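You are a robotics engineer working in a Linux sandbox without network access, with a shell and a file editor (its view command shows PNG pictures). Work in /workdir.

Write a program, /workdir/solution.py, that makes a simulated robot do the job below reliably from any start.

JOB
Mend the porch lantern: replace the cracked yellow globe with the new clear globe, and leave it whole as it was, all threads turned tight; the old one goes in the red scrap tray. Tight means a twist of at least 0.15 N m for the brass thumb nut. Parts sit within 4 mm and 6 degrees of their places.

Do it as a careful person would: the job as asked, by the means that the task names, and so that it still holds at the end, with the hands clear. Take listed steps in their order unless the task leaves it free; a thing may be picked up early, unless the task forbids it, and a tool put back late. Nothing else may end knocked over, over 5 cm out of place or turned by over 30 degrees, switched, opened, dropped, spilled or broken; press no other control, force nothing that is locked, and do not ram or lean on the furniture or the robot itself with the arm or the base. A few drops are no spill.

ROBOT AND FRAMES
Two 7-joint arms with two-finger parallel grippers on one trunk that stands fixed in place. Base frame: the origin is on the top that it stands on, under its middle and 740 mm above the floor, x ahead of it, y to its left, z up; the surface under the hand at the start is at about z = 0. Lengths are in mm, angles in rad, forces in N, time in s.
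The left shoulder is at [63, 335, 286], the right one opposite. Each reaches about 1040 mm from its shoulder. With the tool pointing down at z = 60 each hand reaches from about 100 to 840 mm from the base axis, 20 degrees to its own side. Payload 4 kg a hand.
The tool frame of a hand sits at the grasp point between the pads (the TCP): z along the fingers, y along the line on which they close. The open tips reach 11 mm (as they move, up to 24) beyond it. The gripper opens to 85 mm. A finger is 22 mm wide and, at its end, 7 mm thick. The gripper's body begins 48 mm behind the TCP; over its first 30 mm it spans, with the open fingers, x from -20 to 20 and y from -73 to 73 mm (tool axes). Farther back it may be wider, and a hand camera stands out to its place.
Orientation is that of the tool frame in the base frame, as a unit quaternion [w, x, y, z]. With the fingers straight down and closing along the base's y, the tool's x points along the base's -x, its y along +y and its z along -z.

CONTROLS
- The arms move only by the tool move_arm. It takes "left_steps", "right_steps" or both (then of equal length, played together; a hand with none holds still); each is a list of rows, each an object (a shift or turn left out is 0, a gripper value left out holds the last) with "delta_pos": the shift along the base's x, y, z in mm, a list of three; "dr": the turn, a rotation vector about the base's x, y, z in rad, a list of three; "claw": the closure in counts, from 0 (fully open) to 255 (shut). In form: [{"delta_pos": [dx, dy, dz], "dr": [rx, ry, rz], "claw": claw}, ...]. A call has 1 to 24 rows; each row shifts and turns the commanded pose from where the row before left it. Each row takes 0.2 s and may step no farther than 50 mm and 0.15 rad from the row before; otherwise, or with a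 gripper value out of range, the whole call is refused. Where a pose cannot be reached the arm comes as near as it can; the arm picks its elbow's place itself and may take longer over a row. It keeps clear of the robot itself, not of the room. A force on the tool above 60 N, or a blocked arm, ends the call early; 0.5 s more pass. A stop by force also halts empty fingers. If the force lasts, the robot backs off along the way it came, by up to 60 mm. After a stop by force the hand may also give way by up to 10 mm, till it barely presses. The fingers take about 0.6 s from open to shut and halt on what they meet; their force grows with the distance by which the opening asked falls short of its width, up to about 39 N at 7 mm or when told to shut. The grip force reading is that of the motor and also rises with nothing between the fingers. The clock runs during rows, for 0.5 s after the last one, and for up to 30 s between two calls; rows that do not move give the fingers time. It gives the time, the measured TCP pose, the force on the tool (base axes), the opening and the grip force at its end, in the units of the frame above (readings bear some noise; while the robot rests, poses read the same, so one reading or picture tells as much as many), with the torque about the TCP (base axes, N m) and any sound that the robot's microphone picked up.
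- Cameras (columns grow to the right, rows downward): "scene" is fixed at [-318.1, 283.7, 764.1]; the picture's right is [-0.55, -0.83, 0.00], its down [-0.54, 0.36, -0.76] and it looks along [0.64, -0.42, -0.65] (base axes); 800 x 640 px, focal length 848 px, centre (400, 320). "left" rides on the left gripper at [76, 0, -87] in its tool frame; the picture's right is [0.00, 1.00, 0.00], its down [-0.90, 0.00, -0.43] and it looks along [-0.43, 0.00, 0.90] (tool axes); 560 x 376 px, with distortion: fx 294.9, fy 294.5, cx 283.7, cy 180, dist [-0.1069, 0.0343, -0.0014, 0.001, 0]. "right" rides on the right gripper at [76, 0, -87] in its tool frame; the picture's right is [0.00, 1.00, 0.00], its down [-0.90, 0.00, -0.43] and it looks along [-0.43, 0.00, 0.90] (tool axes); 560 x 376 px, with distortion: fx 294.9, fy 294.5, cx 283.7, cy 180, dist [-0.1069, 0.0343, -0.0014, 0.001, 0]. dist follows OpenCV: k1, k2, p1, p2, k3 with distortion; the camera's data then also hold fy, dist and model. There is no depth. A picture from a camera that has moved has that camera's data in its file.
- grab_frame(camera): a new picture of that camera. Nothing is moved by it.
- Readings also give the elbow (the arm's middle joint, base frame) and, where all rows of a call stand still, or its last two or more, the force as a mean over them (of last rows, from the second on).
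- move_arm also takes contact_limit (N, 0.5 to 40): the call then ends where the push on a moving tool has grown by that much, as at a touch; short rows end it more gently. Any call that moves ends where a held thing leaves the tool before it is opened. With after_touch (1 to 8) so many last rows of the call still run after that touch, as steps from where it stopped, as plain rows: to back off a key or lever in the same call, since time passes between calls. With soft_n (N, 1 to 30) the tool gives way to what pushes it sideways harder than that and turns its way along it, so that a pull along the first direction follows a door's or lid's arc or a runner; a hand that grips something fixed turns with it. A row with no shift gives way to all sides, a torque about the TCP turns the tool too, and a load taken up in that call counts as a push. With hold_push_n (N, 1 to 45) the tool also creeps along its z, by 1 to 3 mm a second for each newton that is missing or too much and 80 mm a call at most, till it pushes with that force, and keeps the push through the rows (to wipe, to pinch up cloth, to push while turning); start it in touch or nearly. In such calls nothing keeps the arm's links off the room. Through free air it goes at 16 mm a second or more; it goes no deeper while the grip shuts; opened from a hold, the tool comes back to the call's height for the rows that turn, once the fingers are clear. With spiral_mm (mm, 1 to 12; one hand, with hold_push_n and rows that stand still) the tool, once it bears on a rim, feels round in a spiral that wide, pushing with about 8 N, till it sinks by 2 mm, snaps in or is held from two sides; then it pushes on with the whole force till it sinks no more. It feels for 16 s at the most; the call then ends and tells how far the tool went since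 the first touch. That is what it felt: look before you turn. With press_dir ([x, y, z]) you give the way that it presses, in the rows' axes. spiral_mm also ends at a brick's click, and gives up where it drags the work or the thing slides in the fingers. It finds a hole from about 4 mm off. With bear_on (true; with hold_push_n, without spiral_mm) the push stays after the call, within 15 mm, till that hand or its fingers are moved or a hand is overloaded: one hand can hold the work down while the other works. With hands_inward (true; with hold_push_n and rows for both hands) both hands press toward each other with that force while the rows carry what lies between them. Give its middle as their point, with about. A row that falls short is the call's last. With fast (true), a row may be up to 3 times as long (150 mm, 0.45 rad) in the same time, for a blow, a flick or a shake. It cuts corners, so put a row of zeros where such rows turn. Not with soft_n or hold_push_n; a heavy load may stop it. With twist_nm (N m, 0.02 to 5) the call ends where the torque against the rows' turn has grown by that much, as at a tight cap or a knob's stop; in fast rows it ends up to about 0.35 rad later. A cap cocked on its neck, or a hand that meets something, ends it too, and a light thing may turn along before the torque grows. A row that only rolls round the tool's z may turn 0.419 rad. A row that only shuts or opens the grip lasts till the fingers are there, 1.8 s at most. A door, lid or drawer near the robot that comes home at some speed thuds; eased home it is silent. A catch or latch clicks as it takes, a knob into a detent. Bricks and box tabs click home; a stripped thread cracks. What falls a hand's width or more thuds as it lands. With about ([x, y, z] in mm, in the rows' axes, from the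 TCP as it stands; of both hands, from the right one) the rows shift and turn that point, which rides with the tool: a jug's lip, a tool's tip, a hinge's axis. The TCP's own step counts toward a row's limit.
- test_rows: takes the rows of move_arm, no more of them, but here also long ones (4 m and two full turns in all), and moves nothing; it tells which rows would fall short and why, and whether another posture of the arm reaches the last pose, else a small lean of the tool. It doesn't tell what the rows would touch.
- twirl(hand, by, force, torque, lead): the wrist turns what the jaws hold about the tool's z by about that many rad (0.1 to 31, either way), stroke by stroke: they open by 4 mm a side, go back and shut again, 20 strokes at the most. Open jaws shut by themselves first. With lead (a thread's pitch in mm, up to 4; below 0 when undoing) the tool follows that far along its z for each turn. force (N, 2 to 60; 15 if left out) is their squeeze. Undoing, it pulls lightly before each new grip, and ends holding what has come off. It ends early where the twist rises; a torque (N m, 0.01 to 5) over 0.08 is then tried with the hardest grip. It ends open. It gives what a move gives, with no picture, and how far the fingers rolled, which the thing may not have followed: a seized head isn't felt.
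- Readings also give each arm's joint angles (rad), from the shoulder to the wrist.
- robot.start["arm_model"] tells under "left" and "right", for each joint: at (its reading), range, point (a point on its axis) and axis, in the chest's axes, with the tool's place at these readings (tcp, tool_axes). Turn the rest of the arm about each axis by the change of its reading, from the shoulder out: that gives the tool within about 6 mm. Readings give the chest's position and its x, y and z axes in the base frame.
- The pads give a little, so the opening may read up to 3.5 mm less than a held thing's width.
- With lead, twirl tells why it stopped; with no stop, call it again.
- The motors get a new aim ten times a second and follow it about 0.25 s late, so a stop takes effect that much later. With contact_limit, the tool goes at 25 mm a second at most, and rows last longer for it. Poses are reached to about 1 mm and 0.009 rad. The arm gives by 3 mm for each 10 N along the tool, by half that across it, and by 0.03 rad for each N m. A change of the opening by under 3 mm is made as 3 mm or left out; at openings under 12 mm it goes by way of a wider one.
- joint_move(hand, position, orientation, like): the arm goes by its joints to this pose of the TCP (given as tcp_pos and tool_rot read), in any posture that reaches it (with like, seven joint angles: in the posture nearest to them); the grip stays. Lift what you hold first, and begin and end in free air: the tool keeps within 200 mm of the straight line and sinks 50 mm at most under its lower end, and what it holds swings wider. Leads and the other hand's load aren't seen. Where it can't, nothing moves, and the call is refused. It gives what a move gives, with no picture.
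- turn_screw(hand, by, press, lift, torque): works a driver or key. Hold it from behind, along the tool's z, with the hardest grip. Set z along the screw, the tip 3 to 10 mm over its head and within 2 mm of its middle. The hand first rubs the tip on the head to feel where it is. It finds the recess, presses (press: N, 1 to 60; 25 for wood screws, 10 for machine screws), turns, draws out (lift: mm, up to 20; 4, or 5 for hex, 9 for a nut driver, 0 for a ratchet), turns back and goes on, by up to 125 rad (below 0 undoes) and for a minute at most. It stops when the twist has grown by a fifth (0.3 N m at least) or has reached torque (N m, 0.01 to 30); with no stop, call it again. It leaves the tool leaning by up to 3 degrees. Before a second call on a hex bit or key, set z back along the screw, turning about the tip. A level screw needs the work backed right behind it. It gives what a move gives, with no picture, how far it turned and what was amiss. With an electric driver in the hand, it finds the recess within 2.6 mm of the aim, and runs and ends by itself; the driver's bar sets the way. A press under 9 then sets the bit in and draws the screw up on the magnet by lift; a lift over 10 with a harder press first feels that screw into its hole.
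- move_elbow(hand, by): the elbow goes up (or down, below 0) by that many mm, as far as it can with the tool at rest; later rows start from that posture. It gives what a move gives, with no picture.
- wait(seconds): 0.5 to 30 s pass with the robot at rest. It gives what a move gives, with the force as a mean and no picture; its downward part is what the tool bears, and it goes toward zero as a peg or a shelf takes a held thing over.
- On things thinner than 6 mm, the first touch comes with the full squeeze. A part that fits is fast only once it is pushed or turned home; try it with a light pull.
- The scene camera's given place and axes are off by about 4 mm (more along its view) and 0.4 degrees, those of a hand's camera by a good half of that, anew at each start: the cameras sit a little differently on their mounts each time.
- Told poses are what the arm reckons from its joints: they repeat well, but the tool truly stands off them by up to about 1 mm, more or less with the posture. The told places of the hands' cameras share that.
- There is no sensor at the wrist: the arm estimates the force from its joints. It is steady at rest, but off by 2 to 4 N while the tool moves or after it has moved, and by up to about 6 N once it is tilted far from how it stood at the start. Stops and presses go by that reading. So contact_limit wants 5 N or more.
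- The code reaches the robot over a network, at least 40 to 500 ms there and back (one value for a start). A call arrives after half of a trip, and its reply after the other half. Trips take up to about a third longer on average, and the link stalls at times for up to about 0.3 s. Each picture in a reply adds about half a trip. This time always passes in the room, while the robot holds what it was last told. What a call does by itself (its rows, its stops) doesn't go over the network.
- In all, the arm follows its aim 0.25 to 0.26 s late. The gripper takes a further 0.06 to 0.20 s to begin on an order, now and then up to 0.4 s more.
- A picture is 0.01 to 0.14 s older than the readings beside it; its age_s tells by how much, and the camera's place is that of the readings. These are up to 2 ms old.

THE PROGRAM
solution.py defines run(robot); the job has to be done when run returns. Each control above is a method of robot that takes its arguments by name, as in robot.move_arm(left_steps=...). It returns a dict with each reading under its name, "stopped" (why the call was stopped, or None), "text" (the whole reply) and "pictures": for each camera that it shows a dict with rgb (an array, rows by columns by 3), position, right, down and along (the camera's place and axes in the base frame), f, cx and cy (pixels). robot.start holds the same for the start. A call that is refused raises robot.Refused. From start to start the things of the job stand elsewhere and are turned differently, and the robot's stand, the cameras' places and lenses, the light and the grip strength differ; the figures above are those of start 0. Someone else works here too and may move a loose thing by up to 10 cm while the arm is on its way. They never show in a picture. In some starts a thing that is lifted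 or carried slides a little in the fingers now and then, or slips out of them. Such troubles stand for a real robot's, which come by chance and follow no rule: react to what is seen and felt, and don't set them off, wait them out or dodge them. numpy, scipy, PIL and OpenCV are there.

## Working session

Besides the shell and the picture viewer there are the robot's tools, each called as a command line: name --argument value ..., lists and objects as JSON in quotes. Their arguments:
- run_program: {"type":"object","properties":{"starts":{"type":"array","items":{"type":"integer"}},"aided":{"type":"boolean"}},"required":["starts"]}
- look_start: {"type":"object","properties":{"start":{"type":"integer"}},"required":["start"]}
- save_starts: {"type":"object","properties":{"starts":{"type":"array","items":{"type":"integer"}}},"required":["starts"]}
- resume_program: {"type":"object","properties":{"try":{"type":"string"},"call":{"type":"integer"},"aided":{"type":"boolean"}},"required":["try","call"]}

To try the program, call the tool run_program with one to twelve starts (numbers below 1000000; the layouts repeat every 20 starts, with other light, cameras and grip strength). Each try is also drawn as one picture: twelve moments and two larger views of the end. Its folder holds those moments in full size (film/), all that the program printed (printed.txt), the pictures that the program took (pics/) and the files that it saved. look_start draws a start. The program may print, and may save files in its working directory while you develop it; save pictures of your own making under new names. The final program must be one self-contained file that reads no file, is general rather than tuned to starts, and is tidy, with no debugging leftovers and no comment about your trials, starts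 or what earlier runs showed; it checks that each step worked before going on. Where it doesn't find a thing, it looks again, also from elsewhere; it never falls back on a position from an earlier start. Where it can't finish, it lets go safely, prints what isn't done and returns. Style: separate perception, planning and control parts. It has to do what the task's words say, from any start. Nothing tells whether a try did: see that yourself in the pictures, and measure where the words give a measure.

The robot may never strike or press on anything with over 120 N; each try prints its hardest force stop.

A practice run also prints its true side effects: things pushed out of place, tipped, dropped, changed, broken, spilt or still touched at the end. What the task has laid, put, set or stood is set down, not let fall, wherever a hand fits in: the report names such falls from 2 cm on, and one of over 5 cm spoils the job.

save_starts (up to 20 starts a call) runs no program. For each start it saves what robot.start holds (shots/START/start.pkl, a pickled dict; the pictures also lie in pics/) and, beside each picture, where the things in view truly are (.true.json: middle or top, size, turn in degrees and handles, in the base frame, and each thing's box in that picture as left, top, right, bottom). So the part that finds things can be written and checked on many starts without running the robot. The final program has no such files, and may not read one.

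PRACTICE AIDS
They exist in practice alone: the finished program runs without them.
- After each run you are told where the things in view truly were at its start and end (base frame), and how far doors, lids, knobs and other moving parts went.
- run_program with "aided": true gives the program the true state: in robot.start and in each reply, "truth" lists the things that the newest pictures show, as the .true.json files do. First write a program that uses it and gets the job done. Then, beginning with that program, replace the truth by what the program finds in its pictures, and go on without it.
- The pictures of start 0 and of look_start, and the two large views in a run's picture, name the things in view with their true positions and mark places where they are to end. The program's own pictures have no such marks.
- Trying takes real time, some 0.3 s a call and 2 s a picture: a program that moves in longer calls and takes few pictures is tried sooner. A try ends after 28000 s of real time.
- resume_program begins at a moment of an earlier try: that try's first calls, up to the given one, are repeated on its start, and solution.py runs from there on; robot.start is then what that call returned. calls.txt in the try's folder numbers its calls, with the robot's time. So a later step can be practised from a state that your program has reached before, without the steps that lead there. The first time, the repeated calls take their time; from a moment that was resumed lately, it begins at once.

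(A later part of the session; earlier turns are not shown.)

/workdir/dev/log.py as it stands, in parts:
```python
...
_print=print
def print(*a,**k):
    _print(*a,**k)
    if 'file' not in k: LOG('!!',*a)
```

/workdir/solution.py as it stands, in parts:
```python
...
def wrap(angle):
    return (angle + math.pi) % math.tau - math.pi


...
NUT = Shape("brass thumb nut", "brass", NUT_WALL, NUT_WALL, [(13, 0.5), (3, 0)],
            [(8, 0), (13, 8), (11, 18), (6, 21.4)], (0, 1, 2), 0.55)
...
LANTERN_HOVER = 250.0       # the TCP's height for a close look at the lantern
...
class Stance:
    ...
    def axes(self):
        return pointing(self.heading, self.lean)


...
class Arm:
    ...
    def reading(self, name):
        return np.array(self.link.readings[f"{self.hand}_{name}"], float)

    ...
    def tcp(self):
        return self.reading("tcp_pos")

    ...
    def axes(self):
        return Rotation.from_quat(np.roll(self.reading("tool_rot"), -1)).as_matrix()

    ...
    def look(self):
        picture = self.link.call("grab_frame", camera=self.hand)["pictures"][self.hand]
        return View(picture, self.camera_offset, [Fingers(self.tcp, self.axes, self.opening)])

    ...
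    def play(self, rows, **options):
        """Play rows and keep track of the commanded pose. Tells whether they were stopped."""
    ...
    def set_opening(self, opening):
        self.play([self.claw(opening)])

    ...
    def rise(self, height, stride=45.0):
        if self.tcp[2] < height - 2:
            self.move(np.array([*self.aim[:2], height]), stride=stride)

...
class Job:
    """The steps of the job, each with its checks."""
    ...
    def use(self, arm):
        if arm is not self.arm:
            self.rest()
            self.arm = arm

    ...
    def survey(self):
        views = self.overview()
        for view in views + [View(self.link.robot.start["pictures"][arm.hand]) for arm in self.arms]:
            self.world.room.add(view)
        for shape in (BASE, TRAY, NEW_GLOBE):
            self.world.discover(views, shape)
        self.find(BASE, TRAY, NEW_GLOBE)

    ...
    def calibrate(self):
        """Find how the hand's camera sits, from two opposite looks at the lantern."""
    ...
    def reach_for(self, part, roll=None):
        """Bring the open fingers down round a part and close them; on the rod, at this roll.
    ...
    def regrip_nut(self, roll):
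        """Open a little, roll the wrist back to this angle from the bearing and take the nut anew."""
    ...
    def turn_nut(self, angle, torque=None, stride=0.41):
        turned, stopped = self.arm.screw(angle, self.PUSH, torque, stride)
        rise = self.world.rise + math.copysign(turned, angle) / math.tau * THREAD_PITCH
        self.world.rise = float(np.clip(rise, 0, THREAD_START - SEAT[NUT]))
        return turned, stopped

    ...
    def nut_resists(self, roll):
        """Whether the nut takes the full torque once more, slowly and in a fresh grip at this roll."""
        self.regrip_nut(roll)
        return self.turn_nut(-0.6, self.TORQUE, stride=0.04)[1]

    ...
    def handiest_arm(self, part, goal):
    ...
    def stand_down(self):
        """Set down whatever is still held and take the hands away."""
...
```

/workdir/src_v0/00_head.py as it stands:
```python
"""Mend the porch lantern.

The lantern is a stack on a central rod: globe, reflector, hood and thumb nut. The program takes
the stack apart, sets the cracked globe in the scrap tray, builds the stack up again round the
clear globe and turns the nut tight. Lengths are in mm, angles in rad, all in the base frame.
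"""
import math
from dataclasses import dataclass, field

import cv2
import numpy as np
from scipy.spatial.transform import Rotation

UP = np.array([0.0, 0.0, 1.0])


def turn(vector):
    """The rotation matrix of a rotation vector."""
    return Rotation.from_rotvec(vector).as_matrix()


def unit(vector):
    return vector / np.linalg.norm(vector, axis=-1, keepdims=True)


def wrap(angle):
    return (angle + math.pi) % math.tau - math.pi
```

```bash
cd /workdir && python3 - <<'E'
import pickle,glob,json
for f in sorted(glob.glob('shots/0/**/*.true.json',recursive=True))[:1]:
    print(f); print(open(f).read()[:1500])
E
cat > dev/x10.py <<'E'
# the nut's true angle on its thread at the program's stops, and torque against that angle
S={}
def state(j):
    j.arm.look(); n,b=TR['brass thumb nut'],TR['lantern base']
    r=n['yaw']-b['yaw']; S.setdefault('r',r); S.setdefault('b',b['yaw'])
    return -((r-S['r']+180)%360-180), (b['yaw']-S['b']+180)%360-180
def sweep(j,tag,step,n):
    A=j.arm; h=lambda: math.atan2(A.axes[1,0],A.axes[0,0]); h0=h(); out=[]
    for i in range(n+1):
        A.play(([{'dr':[0,0,step]}] if i else [])+[{'delta_pos':[0,0,0]}]*2)
        t=A.reading('torque')[2]; f=A.reading('force')[2]; heard='!' if 'heard' in j.link.readings['text'] else ''
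        a=math.degrees(wrap(h0-h())); s=state(j)
        out.append('%.0f/%.0f/%.0f:%.2f%s'%(a,s[0],s[1],t,heard))
    print(tag,'grip %.0f push %.0f'%(A.reading('finger_force'),f),' '.join(out))
def run(robot):
    j=Job(robot)
    try:
        j.survey(); j.use(j.handiest_arm(NUT,None)); j.calibrate(); A=j.arm
        j.reach_for(NUT,-1.0); state(j)
        print('hand',A.hand,'start',S)
        for undo in (2.0,3.1,1.4,2.6):
            j.turn_nut(undo); out=['undone %.0f/%.0f'%state(j)]
            j.regrip_nut(j.STROKE/2)
            for _ in range(6):
                st=j.turn_nut(-j.STROKE,j.TORQUE)[1]; out.append('fast%d %.0f/%.0f'%(st,*state(j)))
                for roll in (1.0,-0.4):
                    if st:
                        st=j.nut_resists(roll); out.append('slow%d %.0f/%.0f'%(st,*state(j)))
                if st: break
                j.regrip_nut(j.STROKE/2)
            print('cycle',' | '.join(out))
            j.regrip_nut(-1.0)
        j.turn_nut(1.0); j.regrip_nut(1.2)
        A.play([{'delta_pos':[0,0,0]}]*4,hold_push_n=30.0); A.aim[2]=A.tcp[2]
        sweep(j,'tighten',-0.06,34)
        sweep(j,'undo',0.06,26)
        A.play([{'delta_pos':[0,0,9]}])
        A.set_opening(46); A.aim=A.tcp; A.rise(LANTERN_HOVER)
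    except Exception: _print(_tb.format_exc()[-600:])
    j.stand_down()
E
cat src/*.py dev/log.py dev/x10.py > solution.py; python3 -c "import ast;ast.parse(open('solution.py').read())"
```

```text
shots/0/pics/000_left.true.json
{"time_s": 0.0, "things": [{"name": "lantern base", "centre": [292.0, -40.0, 91.0], "size": [122.0, 116.0, 182.0], "yaw": -109.0, "tilt": 0, "foot_top_z": [0.0, 182.0], "box": [147, 18, 213, 98]}, {"name": "clear globe", "centre": [248.0, -177.0, 38.0], "size": [56.0, 56.0, 75.0], "yaw": 119.0, "tilt": 0, "foot_top_z": [0.0, 75.0], "box": [41, 7, 109, 53]}, {"name": "lantern hood", "centre": [293.0, -37.0, 161.0], "size": [100.0, 100.0, 25.0], "yaw": -109.0, "tilt": 0, "foot_top_z": [148.0, 173.0], "box": [95, 18, 181, 108]}, {"name": "brass thumb nut", "centre": [293.0, -38.0, 184.0], "size": [26.0, 26.0, 22.0], "yaw": -109.0, "tilt": 0, "foot_top_z": [173.0, 195.0], "box": [110, 54, 140, 81]}, {"name": "cracked yellow globe", "centre": [293.0, -38.0, 110.0], "size": [56.0, 56.0, 75.0], "yaw": -109.0, "tilt": 0, "foot_top_z": [72.0, 147.0], "box": [173, 47, 182, 70]}, {"name": "scrap", "top": [290.0, 155.0, 4.0], "size": [144.0, 114.0], "yaw": -90.0}, {"name": "lantern leaflet", "centre": [545.0, -124.0, 133.0], "size": [420.0, 193.0, 265.0], "yaw": -73.0, "tilt": 0, "foot_top_z": [0.0, 265.0], "box": [-15, 117, 268, 352]}, {"name": "red scrap tray", "centre": [290.0, 155.0, 15.0], "size": [150.0, 120.0, 30.0], "yaw": -90.0, "tilt": 0, "foot_top_z": [0.0, 30.0], "box": [245, 14, 348, 96]}]}
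```

run_program --starts '[112,118,125,134,136,141,143,147]' --aided true

```text
start 112: the program ran to its end; ended at 299 s after 239 calls; force stops 0; side effects: none; picture: runs/028_start112/film.png
truly, at the start (base frame, mm): lantern base middle [328.0, -169.0, 91.0], turned -85.0 degrees; clear globe middle [158.0, -1.0, 38.0], turned 47.0 degrees; lantern hood middle [328.0, -166.0, 161.0], turned -85.0 degrees; brass thumb nut middle [328.0, -166.0, 184.0], turned -85.0 degrees; cracked yellow globe middle [328.0, -166.0, 110.0], turned -85.0 degrees; scrap top [290.0, 105.0, 4.0], turned -90.0 degrees; lantern leaflet middle [595.0, -64.0, 133.0], turned -97.0 degrees; red scrap tray middle [290.0, 105.0, 15.0], turned -90.0 degrees
truly, at the end (base frame, mm): lantern base middle [329.0, -168.0, 91.0], turned -86.0 degrees; clear globe middle [158.0, -1.0, 38.0], turned 47.0 degrees; lantern hood middle [328.0, -165.0, 161.0], turned -96.0 degrees; brass thumb nut middle [328.0, -165.0, 184.0], turned -66.0 degrees; cracked yellow globe middle [328.0, -166.0, 110.0], turned -86.0 degrees; scrap top [290.0, 105.0, 4.0], turned -90.0 degrees
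hand right start {'r': 0.0, 'b': -85.0}
cycle undone -96/0 | fast1 -1/1 | slow1 -1/1 | slow1 -1/1
cycle undone -160/1 | fast1 -6/1 | slow0 -1/1 | fast1 1/1 | slow1 1/1 | slow1 1/1
cycle undone -61/1 | fast1 -0/1 | slow0 1/1 | fast1 4/1 | slow1 4/1 | slow1 4/0
cycle undone -102/0 | fast1 -0/-1 | slow1 -0/-1 | slow1 -0/-1
tighten grip 27 push 25 0/-41/-1:0.24 3/-38/-1:0.32 6/-35/-1:0.42 10/-31/-1:0.42 13/-28/-1:0.29 17/-24/-1:0.34 20/-21/-1:0.33 23/-18/-1:0.44 27/-15/-1:0.47 30/-11/-1:0.29 34/-7/-1:0.29 37/-4/-1:0.38 41/-2/-1:0.23 44/-2/-1:0.26 48/-2/-1:0.17 51/-1/-1:0.28 54/-0/-2:0.51 57/-0/-2:0.54 61/1/-2:0.47 65/1/-2:0.47 68/1/-2:0.33 71/1/-2:0.41 75/1/-2:0.23 79/1/-2:0.40 82/2/-2:0.17 85/2/-2:0.39 88/2/-2:0.49 92/2/-2:0.18 96/2/-2:0.46 99/2/-2:0.52 102/2/-2:0.30 106/2/-2:0.24 110/2/-2:0.36 113/2/-2:0.54 116/2/-2:0.57
undo grip 28 push 29 0/2/-2:0.53 -2/2/-2:0.01 -6/2/-2:-0.16 -9/2/-2:-0.20 -12/2/-2:-0.08 -16/2/-2:-0.23 -20/2/-2:-0.10 -23/2/-2:-0.18 -26/2/-2:-0.01 -30/2/-2:-0.08 -33/2/-2:-0.33 -36/1/-2:-0.23 -40/1/-2:-0.21 -43/1/-2:-0.07 -47/1/-2:-0.10 -51/1/-2:0.01 -54/1/-2:-0.08 -57/1/-2:0.02 -61/1/-2:-0.11 -64/1/-1:-0.15 -67/1/-1:-0.26 -71/-2/-1:-0.09 -75/-6/-1:0.14 -78/-9/-1:-0.16 -81/-12/-1:0.00 -85/-16/-1:-0.07 -89/-20/-1:-0.16

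start 118: the program ran to its end; ended at 351 s after 251 calls; force stops 0; side effects: none; picture: runs/028_start118/film.png
truly, at the start (base frame, mm): lantern base middle [277.0, -30.0, 91.0], turned -117.0 degrees; clear globe middle [320.0, -162.0, 38.0], turned 88.0 degrees; lantern hood middle [278.0, -28.0, 161.0], turned -117.0 degrees; brass thumb nut middle [278.0, -28.0, 184.0], turned -117.0 degrees; cracked yellow globe middle [278.0, -28.0, 110.0], turned -117.0 degrees; scrap top [240.0, 205.0, 4.0], turned -90.0 degrees; lantern leaflet middle [534.0, 81.0, 133.0], turned -77.0 degrees; red scrap tray middle [240.0, 205.0, 15.0], turned -90.0 degrees
truly, at the end (base frame, mm): lantern base middle [280.0, -33.0, 91.0], turned -125.0 degrees; clear globe middle [320.0, -162.0, 38.0], turned 88.0 degrees; lantern hood middle [282.0, -30.0, 160.0], turned -109.0 degrees; brass thumb nut middle [282.0, -30.0, 184.0], turned -124.0 degrees; cracked yellow globe middle [283.0, -31.0, 110.0], turned -125.0 degrees; scrap top [240.0, 205.0, 4.0], turned -90.0 degrees
hand left start {'r': 0.0, 'b': -117.0}
cycle undone -99/0 | fast1 -0/0 | slow1 -0/0 | slow1 1/0
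cycle undone -163/0 | fast1 8/0 | slow1 8/0 | slow1 8/0
cycle undone -15/0 | fast1 10/2 | slow1 10/2 | slow1 9/1
cycle undone -35/1 | fast1 -0/1 | slow0 2/1 | fast1 2/1 | slow1 2/1 | slow0 4/1 | fast1 5/1 | slow0 5/1 | fast1 5/1 | slow1 5/1 | slow1 5/1
tighten grip 34 push 23 0/-10/1:0.07 3/-7/1:0.22 6/-5/1:0.21 10/-4/1:0.17 14/-3/1:0.17 17/-3/1:0.20 20/-2/1:0.24 23/-1/0:0.46 27/-0/-1:0.55 30/1/-1:0.50 34/1/-2:0.28 37/2/-4:0.35 40/2/-4:0.31 44/1/-5:0.22 48/1/-5:0.13 51/1/-5:0.13 55/1/-5:0.08 58/1/-5:0.16 61/1/-5:0.26 64/2/-5:0.21 68/1/-6:0.38 72/1/-6:0.20 75/2/-6:0.32 78/2/-6:0.20 82/2/-6:0.17 85/2/-6:0.19 89/2/-6:0.21 92/2/-6:0.47 95/2/-7:0.46 99/2/-7:0.27 102/2/-9:0.19 106/2/-9:0.22 109/2/-9:0.17 113/2/-9:0.20 117/2/-9:0.19
undo grip 35 push 25 0/2/-9:0.09 -3/2/-9:-0.23 -6/2/-9:-0.25 -10/2/-9:-0.25 -13/2/-9:-0.25 -17/2/-9:-0.12 -20/2/-9:-0.13 -23/2/-9:-0.29 -26/2/-9:-0.36 -30/1/-9:-0.42 -33/1/-9:-0.36 -37/1/-9:-0.38 -41/1/-8:-0.19 -44/1/-8:-0.21 -48/1/-8:-0.10 -51/1/-8:-0.08 -54/1/-8:-0.14 -57/1/-8:-0.27 -61/1/-8:-0.17 -65/1/-8:-0.29 -68/1/-8:-0.32 -72/1/-8:-0.36 -75/-0/-8:-0.48 -78/-0/-8:-0.38 -82/-0/-8:-0.26 -85/-0/-8:-0.26 -89/-1/-8:-0.39

start 125: the program ran to its end; ended at 143 s after 60 calls; force stops 0; side effects: none; picture: runs/028_start125/film.png
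truly, at the start (base frame, mm): lantern base middle [318.0, -113.0, 91.0], turned -79.0 degrees; clear globe middle [147.0, -64.0, 38.0], turned 69.0 degrees; lantern hood middle [317.0, -110.0, 161.0], turned -79.0 degrees; brass thumb nut middle [317.0, -110.0, 184.0], turned -79.0 degrees; cracked yellow globe middle [317.0, -110.0, 110.0], turned -79.0 degrees; scrap top [290.0, 155.0, 4.0], turned -90.0 degrees; lantern leaflet middle [574.0, -19.0, 133.0], turned -95.0 degrees
truly, at the end (base frame, mm): lantern base middle [298.0, -109.0, 91.0], turned -142.0 degrees; clear globe middle [147.0, -64.0, 38.0], turned 69.0 degrees; lantern hood middle [300.0, -107.0, 160.0], turned -141.0 degrees; brass thumb nut middle [300.0, -107.0, 184.0], turned -152.0 degrees; cracked yellow globe middle [300.0, -107.0, 110.0], turned -132.0 degrees; scrap top [290.0, 155.0, 4.0], turned -90.0 degrees
hand right start {'r': 0.0, 'b': -79.0}
cycle undone -100/0 | fast1 -2/0 | slow1 -2/0 | slow1 -1/-1
Traceback (most recent call last):
  File "solution.py", line 1796, in run
    j.regrip_nut(j.STROKE/2)
    ~~~~~~~~~~~~^^^^^^^^^^^^
  File "solution.py", line 1513, in regrip_nut
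    self.shut(NUT, grip, arm.rows_to(tcp))
    ~~~~~~~~~^^^^^^^^^^^^^^^^^^^^^^^^^^^^^
  File "solution.py", line 1344, in shut
    raise Trouble(f"the fingers did not close on the {part.name}")
<run_path>.Trouble: the fingers did not close on the brass thumb nut

start 134: the program ran to its end; ended at 270 s after 223 calls; force stops 0; side effects: none; picture: runs/028_start134/film.png
truly, at the start (base frame, mm): lantern base middle [143.0, -5.0, 91.0], turned -87.0 degrees; clear globe middle [319.0, -53.0, 38.0], turned 82.0 degrees; lantern hood middle [142.0, -2.0, 161.0], turned -87.0 degrees; brass thumb nut middle [142.0, -2.0, 184.0], turned -87.0 degrees; cracked yellow globe middle [142.0, -2.0, 110.0], turned -87.0 degrees; scrap top [190.0, 205.0, 4.0], turned -90.0 degrees; lantern leaflet middle [484.0, 94.0, 133.0], turned -86.0 degrees; red scrap tray middle [190.0, 205.0, 15.0], turned -90.0 degrees
truly, at the end (base frame, mm): lantern base middle [144.0, -6.0, 91.0], turned -88.0 degrees; clear globe middle [319.0, -53.0, 38.0], turned 82.0 degrees; lantern hood middle [144.0, -3.0, 161.0], turned -82.0 degrees; brass thumb nut middle [144.0, -3.0, 184.0], turned -24.0 degrees; cracked yellow globe middle [145.0, -4.0, 110.0], turned -87.0 degrees; scrap top [190.0, 205.0, 4.0], turned -90.0 degrees
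hand left start {'r': 0.0, 'b': -87.0}
cycle undone -113/0 | fast1 2/0 | slow1 3/0 | slow1 3/0
cycle undone -175/0 | fast1 -3/0 | slow1 -2/0 | slow1 -2/0
cycle undone -81/0 | fast1 3/0 | slow1 3/0 | slow1 3/0
cycle undone -146/0 | fast1 -6/0 | slow1 -2/1 | slow1 -0/1
tighten grip 38 push 23 0/-56/1:0.14 3/-53/1:0.25 7/-50/1:0.34 10/-47/1:0.35 13/-43/1:0.32 17/-40/1:0.29 20/-38/0:0.31 24/-34/0:0.22 27/-31/0:0.24 30/-28/0:0.29 34/-24/0:0.38 37/-21/0:0.31 40/-18/0:0.35 44/-14/0:0.35 47/-11/0:0.35 51/-8/0:0.32 54/-4/0:0.33 57/-1/0:0.41 61/-0/0:0.30 64/1/0:0.42 68/3/0:0.52 71/4/0:0.41 75/6/0:0.46 78/7/0:0.24 82/8/0:0.45 85/8/0:0.42 88/8/0:0.37 92/7/-1:0.12 96/7/-1:0.38 99/7/-1:0.39 102/8/-1:0.46 105/8/-1:0.46 109/8/-1:0.46 112/8/-1:0.42 116/8/-1:0.27
undo grip 38 push 22 0/9/-1:0.31 -2/9/-1:-0.19 -6/8/-1:-0.30 -9/8/-1:-0.17 -12/8/-1:-0.18 -16/8/-1:-0.43 -19/6/-1:-0.37 -23/2/-1:-0.35 -26/-1/-1:-0.31 -30/-5/-1:-0.18 -33/-8/-1:-0.15 -37/-12/-1:-0.11 -40/-15/-1:-0.07 -44/-19/-1:-0.09 -47/-23/-1:-0.11 -51/-26/-1:-0.14 -54/-29/-1:-0.07 -58/-33/-1:-0.03 -61/-36/-1:-0.06 -65/-40/-1:-0.06 -68/-43/-1:-0.06 -71/-47/-1:-0.02 -75/-50/-1:-0.04 -78/-54/-1:0.01 -82/-57/-1:-0.01 -85/-60/-1:-0.07 -88/-64/-1:-0.05

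start 136: the program ran to its end; ended at 328 s after 247 calls; force stops 0; side effects: none; picture: runs/028_start136/film.png
truly, at the start (base frame, mm): lantern base middle [188.0, -128.0, 91.0], turned -87.0 degrees; clear globe middle [182.0, -267.0, 38.0], turned -169.0 degrees; lantern hood middle [188.0, -125.0, 161.0], turned -87.0 degrees; brass thumb nut middle [188.0, -125.0, 184.0], turned -87.0 degrees; scrap top [190.0, 55.0, 4.0], turned -90.0 degrees; lantern leaflet middle [441.0, -17.0, 133.0], turned -76.0 degrees
truly, at the end (base frame, mm): lantern base middle [189.0, -130.0, 91.0], turned -88.0 degrees; clear globe middle [182.0, -267.0, 38.0], turned -169.0 degrees; lantern hood middle [189.0, -126.0, 161.0], turned -106.0 degrees; brass thumb nut middle [189.0, -127.0, 184.0], turned -49.0 degrees; cracked yellow globe middle [188.0, -127.0, 110.0], turned -89.0 degrees; scrap top [190.0, 55.0, 4.0], turned -90.0 degrees
hand left start {'r': 0.0, 'b': -87.0}
cycle undone -114/0 | fast1 -0/0 | slow1 -0/0 | slow0 -0/0 | fast1 -0/0 | slow1 -0/0 | slow0 1/0 | fast1 4/0 | slow1 4/0 | slow1 4/0
cycle undone -133/0 | fast1 3/0 | slow1 3/0 | slow1 3/0
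cycle undone -50/0 | fast1 -10/0 | slow1 -0/0 | slow1 -0/0
cycle undone -149/0 | fast1 -1/0 | slow1 -0/0 | slow1 -1/0
tighten grip 29 push 25 -0/-58/0:-0.12 3/-54/0:0.04 6/-51/0:0.04 10/-48/0:0.15 13/-45/0:0.11 17/-41/0:0.12 20/-38/0:0.32 24/-35/-1:0.25 27/-32/-1:0.08 30/-29/-1:0.22 34/-25/-1:0.24 37/-22/-1:0.21 41/-18/-1:0.38 44/-15/-1:0.40 48/-11/-1:0.32 51/-8/-1:0.14 54/-5/-1:0.20 58/-1/-1:0.38 61/-0/-1:-0.05 65/1/-1:0.12 68/1/-1:0.14 72/2/-1:0.15 75/4/-1:0.22 79/5/-1:0.26 82/4/-2:0.25 85/4/-2:0.21 89/4/-2:0.10 92/4/-2:0.04 96/4/-2:0.27 100/5/-2:0.15 103/5/-2:0.22 106/5/-2:0.38 110/5/-2:0.23 113/5/-2:0.16 116/5/-2:0.25
undo grip 29 push 28 0/5/-2:0.25 -3/5/-2:-0.08 -6/5/-2:-0.06 -9/5/-2:0.07 -12/5/-2:-0.30 -16/5/-2:-0.42 -19/5/-2:-0.49 -23/5/-2:-0.53 -26/4/-2:-0.48 -30/4/-2:-0.44 -33/4/-2:-0.34 -37/4/-2:-0.57 -40/4/-2:-0.34 -44/4/-2:-0.31 -47/3/-1:-0.46 -50/-0/-1:-0.35 -54/-4/-1:-0.24 -58/-8/-1:-0.25 -61/-11/-1:-0.22 -65/-15/-1:-0.16 -68/-18/-1:-0.18 -72/-22/-1:-0.19 -75/-25/-1:-0.11 -78/-28/-1:-0.07 -82/-32/-1:-0.09 -85/-35/-1:-0.12 -89/-39/-1:-0.13

start 141: the program ran to its end; ended at 314 s after 223 calls; force stops 0; side effects: none; picture: runs/028_start141/film.png
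truly, at the start (base frame, mm): lantern base middle [189.0, -52.0, 91.0], turned -74.0 degrees; clear globe middle [312.0, 24.0, 38.0], turned 178.0 degrees; lantern hood middle [188.0, -49.0, 161.0], turned -74.0 degrees; brass thumb nut middle [188.0, -49.0, 184.0], turned -74.0 degrees; scrap top [290.0, 155.0, 4.0], turned -90.0 degrees; lantern leaflet middle [564.0, 45.0, 133.0], turned -96.0 degrees; red scrap tray middle [290.0, 155.0, 15.0], turned -90.0 degrees
truly, at the end (base frame, mm): lantern base middle [190.0, -52.0, 91.0], turned -73.0 degrees; clear globe middle [312.0, 24.0, 38.0], turned 178.0 degrees; lantern hood middle [189.0, -49.0, 160.0], turned -119.0 degrees; brass thumb nut middle [189.0, -49.0, 184.0], turned -74.0 degrees; cracked yellow globe middle [189.0, -50.0, 110.0], turned -73.0 degrees; scrap top [290.0, 155.0, 4.0], turned -90.0 degrees
hand left start {'r': 0.0, 'b': -74.0}
cycle undone -105/0 | fast1 -1/0 | slow1 -1/0 | slow1 1/0
cycle undone -168/0 | fast1 -2/0 | slow1 -2/0 | slow1 -0/0
cycle undone -71/0 | fast1 3/1 | slow1 3/1 | slow1 4/1
cycle undone -138/1 | fast1 -1/1 | slow1 1/1 | slow1 2/1
tighten grip 41 push 22 -0/-46/1:0.04 3/-43/1:0.08 7/-40/1:0.15 10/-36/1:0.18 13/-33/1:0.24 17/-30/1:0.32 20/-26/1:0.19 24/-23/1:0.28 27/-20/1:0.34 30/-16/1:0.24 34/-13/1:0.18 37/-9/1:0.24 41/-6/1:0.25 44/-3/1:0.39 48/-0/1:0.40 51/1/1:0.31 54/1/1:0.31 58/1/1:0.42 61/1/1:0.59 64/3/1:0.59 68/4/1:0.55 72/4/1:0.45 75/4/0:0.28 78/4/0:0.38 82/4/0:0.35 86/4/0:0.22 89/4/0:0.41 92/5/0:0.47 95/5/0:0.44 99/5/0:0.34 103/5/0:0.49 106/5/0:0.34 110/5/0:0.32 113/5/0:0.38 117/5/0:0.12
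undo grip 40 push 22 0/5/0:0.11 -2/5/0:-0.44 -6/5/0:-0.44 -9/5/0:-0.18 -13/5/0:-0.28 -16/5/0:-0.24 -20/5/0:-0.25 -23/5/0:-0.27 -26/5/0:-0.28 -29/5/0:-0.50 -33/4/0:-0.52 -37/4/0:-0.56 -40/3/0:-0.40 -44/3/0:-0.28 -47/4/1:-0.41 -51/4/1:-0.42 -54/4/1:-0.31 -57/3/1:-0.37 -61/2/1:-0.43 -64/2/1:-0.36 -68/2/1:-0.26 -71/2/1:-0.37 -74/2/1:-0.35 -78/1/1:-0.40 -82/1/1:-0.35 -85/1/1:-0.14 -89/1/1:-0.14

start 143: the program ran to its end; ended at 321 s after 223 calls; force stops 0; side effects: none; picture: runs/028_start143/film.png
truly, at the start (base frame, mm): lantern base middle [261.0, -42.0, 91.0], turned 94.0 degrees; clear globe middle [128.0, 125.0, 38.0], turned 21.0 degrees; lantern hood middle [261.0, -45.0, 161.0], turned 94.0 degrees; brass thumb nut middle [261.0, -45.0, 184.0], turned 94.0 degrees; cracked yellow globe middle [261.0, -45.0, 110.0], turned 94.0 degrees; scrap top [68.0, -140.0, 4.0], turned 97.0 degrees
truly, at the end (base frame, mm): lantern base middle [272.0, -59.0, 91.0], turned 71.0 degrees; clear globe middle [128.0, 125.0, 38.0], turned 21.0 degrees; lantern hood middle [271.0, -62.0, 161.0], turned 95.0 degrees; brass thumb nut middle [271.0, -62.0, 184.0], turned 146.0 degrees; cracked yellow globe middle [271.0, -62.0, 110.0], turned 71.0 degrees; scrap top [68.0, -140.0, 4.0], turned 97.0 degrees
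hand left start {'r': 0.0, 'b': 94.0}
cycle undone -115/0 | fast1 -3/0 | slow1 -0/1 | slow1 -0/0
cycle undone -178/0 | fast1 -2/1 | slow1 -3/1 | slow1 -1/1
cycle undone -81/1 | fast1 -0/1 | slow1 -0/1 | slow1 -0/1
cycle undone -149/1 | fast1 2/1 | slow1 2/1 | slow1 2/1
tighten grip 43 push 21 0/-37/1:0.06 3/-34/1:0.10 7/-30/1:0.06 10/-27/1:0.09 13/-23/1:0.31 16/-20/1:0.16 20/-17/1:0.22 24/-13/1:0.23 27/-10/1:0.27 31/-7/1:0.15 34/-5/1:0.11 37/-5/1:0.15 41/-4/1:0.35 44/-2/1:0.46 48/-1/1:0.42 51/-0/0:0.51 54/2/0:0.35 57/3/0:0.43 61/2/-2:0.38 64/3/-3:0.30 68/2/-6:0.22 71/3/-7:0.45 75/3/-8:0.35 78/2/-11:0.28 81/2/-13:0.16 85/3/-13:0.40 88/2/-15:0.33 92/2/-15:0.10 96/2/-19:-0.11 99/2/-22:0.02 103/2/-26:0.02 107/2/-30:-0.04 110/2/-32:0.13 113/3/-33:0.42 116/2/-34:0.33
undo grip 42 push 23 0/2/-34:0.27 -2/-0/-34:-0.37 -5/-4/-34:-0.39 -9/-7/-34:-0.30 -12/-10/-34:-0.27 -15/-12/-33:-0.43 -19/-16/-33:-0.33 -22/-19/-33:-0.31 -26/-23/-33:-0.18 -29/-26/-33:-0.17 -33/-30/-33:-0.16 -36/-33/-33:-0.40 -40/-35/-32:-0.21 -43/-37/-30:-0.25 -46/-39/-29:-0.29 -50/-43/-29:-0.08 -54/-45/-28:-0.25 -57/-47/-26:-0.12 -60/-49/-25:-0.23 -64/-53/-25:-0.20 -67/-55/-24:-0.11 -71/-59/-24:-0.05 -74/-62/-24:-0.28 -78/-64/-23:-0.23 -81/-68/-23:-0.20 -85/-71/-23:-0.17 -88/-75/-23:-0.11

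start 147: the program ran to its end; ended at 330 s after 223 calls; force stops 0; side effects: none; picture: runs/028_start147/film.png
truly, at the start (base frame, mm): lantern base middle [341.0, -177.0, 91.0], turned -102.0 degrees; clear globe middle [215.0, -245.0, 38.0], turned 61.0 degrees; lantern hood middle [342.0, -174.0, 161.0], turned -102.0 degrees; brass thumb nut middle [342.0, -174.0, 184.0], turned -102.0 degrees; cracked yellow globe middle [342.0, -174.0, 110.0], turned -102.0 degrees; scrap top [290.0, 55.0, 4.0], turned -90.0 degrees; lantern leaflet middle [563.0, -107.0, 133.0], turned -93.0 degrees
truly, at the end (base frame, mm): lantern base middle [341.0, -177.0, 91.0], turned -98.0 degrees; clear globe middle [215.0, -245.0, 38.0], turned 61.0 degrees; lantern hood middle [341.0, -173.0, 160.0], turned -94.0 degrees; brass thumb nut middle [341.0, -174.0, 184.0], turned -104.0 degrees; cracked yellow globe middle [341.0, -173.0, 110.0], turned -98.0 degrees; scrap top [290.0, 55.0, 4.0], turned -90.0 degrees
hand right start {'r': 0.0, 'b': -102.0}
cycle undone -111/0 | fast1 1/1 | slow1 3/1 | slow1 3/1
cycle undone -137/1 | fast1 -0/1 | slow1 1/1 | slow1 1/1
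cycle undone -49/1 | fast1 1/1 | slow1 1/1 | slow1 1/1
cycle undone -118/1 | fast1 1/2 | slow1 2/2 | slow1 1/2
tighten grip 27 push 25 -0/-29/3:0.15 3/-26/3:0.24 6/-23/2:0.18 10/-20/2:0.28 13/-17/2:0.22 17/-13/2:0.21 20/-10/2:0.26 24/-6/2:0.29 27/-4/2:0.37 30/-1/2:0.36 33/1/2:0.51 37/4/2:0.47 40/5/2:0.50 44/7/2:0.33 47/7/2:0.36 51/7/2:0.30 54/7/2:0.32 58/7/2:0.31 62/7/2:0.25 65/7/2:0.06 68/7/2:0.31 72/8/2:0.48 75/9/2:0.45 78/9/2:0.28 82/9/2:0.36 86/9/2:0.16 89/9/2:0.16 92/9/2:0.23 96/9/2:0.13 99/8/1:0.13 102/8/1:0.33 106/8/1:0.26 110/9/1:0.39 113/9/1:0.37 116/9/1:0.29
undo grip 27 push 23 0/9/1:0.30 -2/9/1:-0.19 -6/9/1:-0.21 -9/9/1:-0.06 -12/9/1:-0.27 -16/8/1:-0.26 -19/8/1:-0.29 -23/8/1:-0.43 -26/7/1:-0.25 -30/7/1:-0.21 -33/7/1:-0.18 -37/7/1:-0.18 -40/7/1:-0.12 -43/7/1:-0.14 -47/7/1:-0.40 -50/7/1:-0.26 -54/6/1:-0.29 -57/7/2:-0.34 -61/7/2:-0.20 -64/7/2:-0.29 -68/7/2:-0.27 -71/7/2:-0.18 -75/7/2:-0.14 -78/7/2:-0.39 -81/7/3:-0.35 -85/6/3:-0.49 -88/5/3:-0.23
```

```bash
cd /workdir; tail -32 runs/028_start125/log.txt | cut -c1-220; echo; sed -n '/ho=30/,+30p' runs/028_start143/log.txt | cut -c1-200 | head -24; grep -n "NUT" src/00_head.py src/10_shapes.py src/40_plan.py
```

```text
#29 69s rm [317.7,-109.3,197.8] h1.53 F[2,0,-1] T0.00 o25.5/37 q-1.1,0.3 e673 ho=12.0 tw=0.3 r6 TWIST
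#30 Pr nut[317,-110,184]/-77/0
#31 71s rm [317.6,-108.9,201.9] h1.72 F[1,0,0] T-0.07 o36.4/0 q-1.1,0.5 e670  
#32 73s rm [317.7,-109.1,200.5] h1.71 F[2,-1,1] T0.02 o25.8/36 q-1.1,0.5 e669  
#33 75s rm [317.8,-108.6,198.6] h1.54 F[0,-1,1] T-0.06 o25.5/36 q-1.1,0.4 e674 ho=12.0 tw=0.3 r6 TWIST
#34 Pr base[318,-112,91]/-79/0
#35 78s rm [317.5,-108.2,201.9] h0.31 F[1,1,1] T-0.01 o36.4/0 q-0.2,-0.4 e697  
#36 79s rm [318.0,-109.7,200.1] h0.31 F[2,-2,1] T0.08 o25.8/37 q-0.2,-0.4 e696  
#37 83s rm [318.0,-109.8,197.3] h-0.08 F[2,-1,-0] T-0.04 o25.5/37 q-0.1,-0.8 e696 ho=12.0 tw=0.3 r11 TWIST
#38 Pr base[317,-112,91]/-80/0 hood[316,-109,161]/-80/0 nut[316,-109,184]/-79/0 old[316,-109,110]/-80/0
!! cycle undone -100/0 | fast1 -2/0 | slow1 -2/0 | slow1 -1/-1
#39 85s rm [318.3,-109.7,201.7] h-0.29 F[1,0,0] T-0.01 o36.4/0 q-0.1,-1.0 e697  
#40 86s rm [318.1,-110.0,200.4] h-0.29 F[1,-0,1] T0.00 o25.8/36 q-0.1,-1.0 e696  
#41 92s rm [315.0,-108.8,199.2] h2.81 F[-6,-2,15] T-0.07 o25.5/37 q-0.7,1.9 e692 ho=12.0 
#42 Pr hood[317,-109,161]/-80/0 nut[317,-109,185]/85/0 old[317,-109,110]/-80/0
#43 94s rm [320.4,-109.5,201.5] h-2.87 F[2,-0,1] T0.05 o36.4/0 q-1.2,2.2 e667  
#44 95s rm [319.1,-109.1,201.0] h-2.87 F[2,2,1] T0.04 o25.5/36 q-1.2,2.2 e668  
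#45 104s rm [320.8,-110.4,196.8] h-0.70 F[0,-0,0] T-0.02 o25.5/37 q-0.2,-1.5 e696 ho=12.0 tw=0.3 r12 TWIST
#46 Pr base[324,-117,91]/-103/0 hood[325,-114,160]/-103/0 nut[325,-114,184]/-113/0 old[325,-114,110]/-103/0
#47 108s rm [319.9,-109.6,202.0] h1.71 F[0,-1,-1] T0.01 o36.4/0 q-1.6,0.1 e593  
#48 110s rm [320.2,-109.3,201.5] h1.70 F[5,0,2] T0.06 o25.8/36 q-1.6,0.1 e594  
#49 116s rm [319.2,-112.8,197.7] h1.15 F[2,-1,1] T0.16 o25.5/37 q-1.4,-0.3 e629 ho=12.0 tw=0.3 r15 TWIST
#50 Pr base[314,-123,91]/-117/0 hood[315,-120,160]/-117/0 nut[315,-120,184]/-127/0 old[315,-120,110]/-117/0
#51 118s rm [319.4,-111.4,201.9] h0.29 F[3,-5,1] T-0.02 o36.7/1 q-0.7,-0.7 e690  
#52 119s rm [318.7,-110.2,201.2] h0.29 F[2,-4,2] T-0.06 o25.8/37 q-0.7,-0.7 e690  
#53 125s rm [315.6,-108.0,199.9] h-0.31 F[-6,-2,11] T0.14 o25.2/37 q-0.6,-1.2 e693 ho=12.0 tw=0.3 
#54 Pr base[301,-108,93]/-142/3 hood[307,-106,163]/-142/3 nut[308,-106,186]/-152/3 old[304,-105,112]/-143/3
#55 130s rm [318.3,-107.8,201.9] h-2.87 t1 F[-1,1,2] T-0.04 o37.7/0 q-1.7,1.7 e552  
#56 132s rm [318.6,-107.6,202.9] h-2.87 t1 F[-3,2,8] T-0.10 o0.0/26 q-1.7,1.7 e551  
#58 133s rm [319.4,-110.7,351.8] h-2.87 F[2,1,0] T-0.03 o0.0/26 q-1.9,1.8 e601  
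#59 134s rm [319.2,-108.3,354.0] h-2.87 F[1,1,0] T-0.05 o0.0/26 q-1.9,1.8 e601  
#60 142s rj [280.3,-470.2,476.3] h-1.25 F[1,-1,0] T-0.07 o0.0/26 q-0.0,-0.7 e704  

#92 193s lm [262.5,-44.7,197.8] h0.12 t2 F[-5,6,31] T0.07 o26.1/42 q0.9,-0.8 e660 ho=30.0 
#93 194s lm [262.5,-44.7,197.8] h0.12 t2 F[-5,6,31] T0.06 o26.1/43 q0.9,-0.8 e660  
#94 Pl hood[262,-46,161]/95/0 nut[262,-45,184]/132/0
#95 196s lm [262.6,-44.9,197.7] h0.07 t2 F[-3,7,29] T0.10 o26.1/43 q0.8,-0.8 e661  
#96 Pl hood[262,-46,161]/92/0 nut[262,-45,184]/129/0
#97 198s lm [262.6,-44.9,197.7] h0.01 t2 F[-2,6,28] T0.06 o26.1/43 q0.8,-0.7 e662  
#98 Pl hood[262,-46,161]/89/0 nut[262,-45,184]/125/0
#99 200s lm [262.7,-45.0,197.7] h-0.05 t2 F[-4,6,28] T0.09 o26.1/43 q0.8,-0.7 e662  
#100 Pl base[262,-42,91]/95/0 hood[262,-46,161]/85/0 nut[262,-45,184]/122/0
#101 202s lm [262.7,-45.1,197.7] h-0.11 t2 F[-3,6,29] T0.31 o26.1/43 q0.8,-0.6 e664  
#102 Pl hood[262,-46,161]/82/0 nut[262,-45,184]/118/0
#103 203s lm [262.7,-45.1,197.7] h-0.16 t2 F[-3,7,30] T0.16 o26.1/43 q0.8,-0.6 e664  
#104 Pl hood[262,-46,161]/79/0 nut[262,-45,184]/115/0
#105 205s lm [262.8,-45.2,197.7] h-0.23 t2 F[-3,6,28] T0.22 o26.1/43 q0.7,-0.5 e666  
#106 Pl base[262,-43,91]/95/0 hood[262,-46,161]/76/0 nut[262,-45,184]/112/0 old[263,-46,110]/95/0
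#107 207s lm [262.6,-45.2,197.8] h-0.29 t2 F[-4,6,28] T0.23 o26.1/42 q0.7,-0.5 e667  
#108 Pl hood[262,-46,161]/73/0 nut[262,-46,184]/108/0
#109 209s lm [262.7,-45.3,197.7] h-0.35 t2 F[-3,6,28] T0.27 o26.1/42 q0.7,-0.4 e667  
#110 Pl hood[262,-46,161]/71/0 nut[262,-46,184]/105/0
#111 211s lm [262.6,-45.3,197.7] h-0.41 t2 F[-4,6,28] T0.15 o26.1/42 q0.7,-0.4 e668  
#112 Pl hood[262,-46,161]/68/0 nut[262,-46,184]/102/0
#113 213s lm [262.4,-45.2,197.7] h-0.47 t2 F[-5,6,29] T0.11 o26.1/42 q0.7,-0.3 e669  
#114 Pl hood[262,-46,161]/66/0 nut[262,-46,184]/100/0
#115 214s lm [261.8,-45.3,197.7] h-0.53 t2 F[-4,7,30] T0.15 o25.7/42 q0.6,-0.2 e669  
src/10_shapes.py:35:NUT_WALL = [(13, 0.5), (13, 14.5), (11.2, 17.5), (6.8, 20.8), (2, 22)]
src/10_shapes.py:38:NUT = Shape("brass thumb nut", "brass", NUT_WALL, NUT_WALL, [(13, 0.5), (3, 0)],
src/10_shapes.py:60:SEAT = {OLD_GLOBE: 72.0, NEW_GLOBE: 72.0, REFLECTOR: 141.0, HOOD: 148.0, NUT: 173.0}
src/40_plan.py:23:GRIPS = {NUT: Grip(4, 26), HOOD: Grip(13, 44), REFLECTOR: Grip(9.5, 26),
src/40_plan.py:26:FALLEN_GRIPS = {NUT: Grip(2.5, 26, lean=-0.5, slack=7), REFLECTOR: Grip(3, 58.5, lean=-0.7),
```

```bash
cd /workdir && sed -n 1,75p src/35_world.py; sed -n 1,45p src/40_plan.py; grep -n "THREAD" src/*.py | head
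```

```text
class World:
    """Where the things are, as far as the pictures have told."""

    LIKELY, SURE, CERTAIN = 0.35, 0.42, 0.55
    DOUBT = 0.13                    # what a place loses each time that it proves empty

    def __init__(self, fixtures):
        self.room = Room()
        self.fixtures = fixtures    # the robot's post and the feet of its arms
        self.loose = {}             # the things that rest by themselves, by their shapes
        self.mounted = [OLD_GLOBE, REFLECTOR, HOOD, NUT]
        self.rise = 0.0             # how high the topmost part sits over its seat
        self.perch = None           # the topmost part from the lantern's foot, if it hangs askew
        self.fallen = set()         # the parts that may rest in any way
        self.ruled_out = []         # what was taken for a thing, and was not
        self.bumps = []             # the places and headings at which the fingers met something

    def knows(self, shape):
        return (BASE if shape in self.mounted else shape) in self.loose

    def body(self, shape):
        if not self.knows(shape):
            raise Trouble(f"the {shape.name} has been lost from sight")
        if shape not in self.mounted:
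            return self.loose[shape]
        if self.perch and shape is self.perch.shape:
            return self.perch.shifted(self.loose[BASE].foot)
        height = SEAT[shape] + self.rise * (shape is self.mounted[-1])
        return standing(shape, self.loose[BASE].foot, height)

    def bodies(self, without=()):
        return [self.body(shape) for shape in [*self.loose, *self.mounted]
                if self.knows(shape) and shape not in without]

    def group(self, shape):
        """The shapes by which a thing is recognised; the first of them rests by itself."""
        if shape is BASE or shape in self.mounted:
            return [BASE] + [part for part in self.mounted if part is not NUT]
        return [shape]

    def in_tray(self, shape):
        return (shape in self.loose and TRAY in self.loose and shape is not TRAY
                and self.loose[TRAY].gap(self.loose[shape].middle * [1, 1, 0] + 15 * UP) < -8)

    def put(self, body):
        """Note a thing that rests by itself, on the table or in the tray."""
        self.loose[body.shape] = body
        self.loose[body.shape] = body.shifted((TRAY_FLOOR * self.in_tray(body.shape) - body.bottom) * UP)

    def mount(self, part, rise=0.0):
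        self.remove(part)
        self.mounted.append(part)
        self.rise = rise

    def remove(self, part):
        self.loose.pop(part, None)
        if part in self.mounted:
            self.mounted.remove(part)
            self.rise, self.perch = 0.0, None

    def rule_out(self, shape):
        """Note that a thing is not where it was thought to be."""
        if shape in self.loose:
            self.ruled_out.append(self.loose[shape])
        self.remove(shape)

    def trust(self, sighting):
        """How far a sighting can be trusted: not at all on the robot, less where one was wrong."""
        (body, *_), surety = sighting
        place = body.middle[:2]
        if np.linalg.norm(self.fixtures - place, axis=1).min() < 65:
            return 0.0
        return surety - self.DOUBT * sum(math.dist(wrong.middle[:2], place) < 20
                                         for wrong in self.ruled_out if wrong.shape is body.shape)

# ======================================================================================
# Planning
# ======================================================================================

@dataclass(frozen=True)
class Grip:
    tips: float             # the fingertips' height over the part's lowest point
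    width: float
    squeeze: float = 0.0    # the opening asked
    lean: float = 0.0       # the tool's best lean
    slack: float = 3.0      # how far the opening may be off while the part is held

    @property
    def height(self):
        """The TCP's height over the part's lowest point."""
        return self.tips + tip_reach(self.width)

    @property
    def opening(self):
        return self.width + 20


GRIPS = {NUT: Grip(4, 26), HOOD: Grip(13, 44), REFLECTOR: Grip(9.5, 26),
         OLD_GLOBE: Grip(50, 56, 51.5), NEW_GLOBE: Grip(50, 56, 51.5)}
# A fallen part is taken with the hand leaning back, and righted by leaning it forward.
FALLEN_GRIPS = {NUT: Grip(2.5, 26, lean=-0.5, slack=7), REFLECTOR: Grip(3, 58.5, lean=-0.7),
                OLD_GLOBE: Grip(14, 56, 51.5, -0.5), NEW_GLOBE: Grip(14, 56, 51.5, -0.5)}
LEANS = (-0.7, -0.5, -0.25, 0.0, 0.25, 0.5)
ASLANT = 0.35               # from this lean on, the camera does not see what is set down
MOST_LEAN = 1.2             # beyond it the wrist would meet the table
CLEAR_HEIGHT = 285.0        # nothing on the table stands as high
TRAVEL_HEIGHT = 355.0       # the TCP's height at which whatever is held passes over that
OVER_ROD = 200.0            # the height at which a part clears the lantern
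LANTERN_HOVER = 250.0       # the TCP's height for a close look at the lantern


@dataclass
class Stance:
    """A pose of the tool for work at some place."""
    tcp: np.ndarray
    heading: float
    lean: float = 0.0
    cost: float = 0.0

    @property
src/10_shapes.py:61:THREAD_START = 179.0        # the height of the nut's foot where its thread begins to take
src/10_shapes.py:62:THREAD_PITCH = 1.0
src/35_world.py:109:            height, spans = THREAD_START, shifts([4, 0, 0], [0, 4, 0], 2 * UP)
src/60_job.py:9:    THREADING = {NEW_GLOBE: (88, 4.5), REFLECTOR: (178, 4.5), HOOD: (166, 4.5), NUT: (186, 7.7)}
src/60_job.py:295:        narrow, play = self.THREADING[part]
src/60_job.py:320:            world.mount(NUT, THREAD_START - SEAT[NUT])
src/60_job.py:345:        rise = self.world.rise + math.copysign(turned, angle) / math.tau * THREAD_PITCH
src/60_job.py:346:        self.world.rise = float(np.clip(rise, 0, THREAD_START - SEAT[NUT]))
src/60_job.py:352:        to_go = (THREAD_START - SEAT[NUT] - self.world.rise) / THREAD_PITCH * math.tau
```

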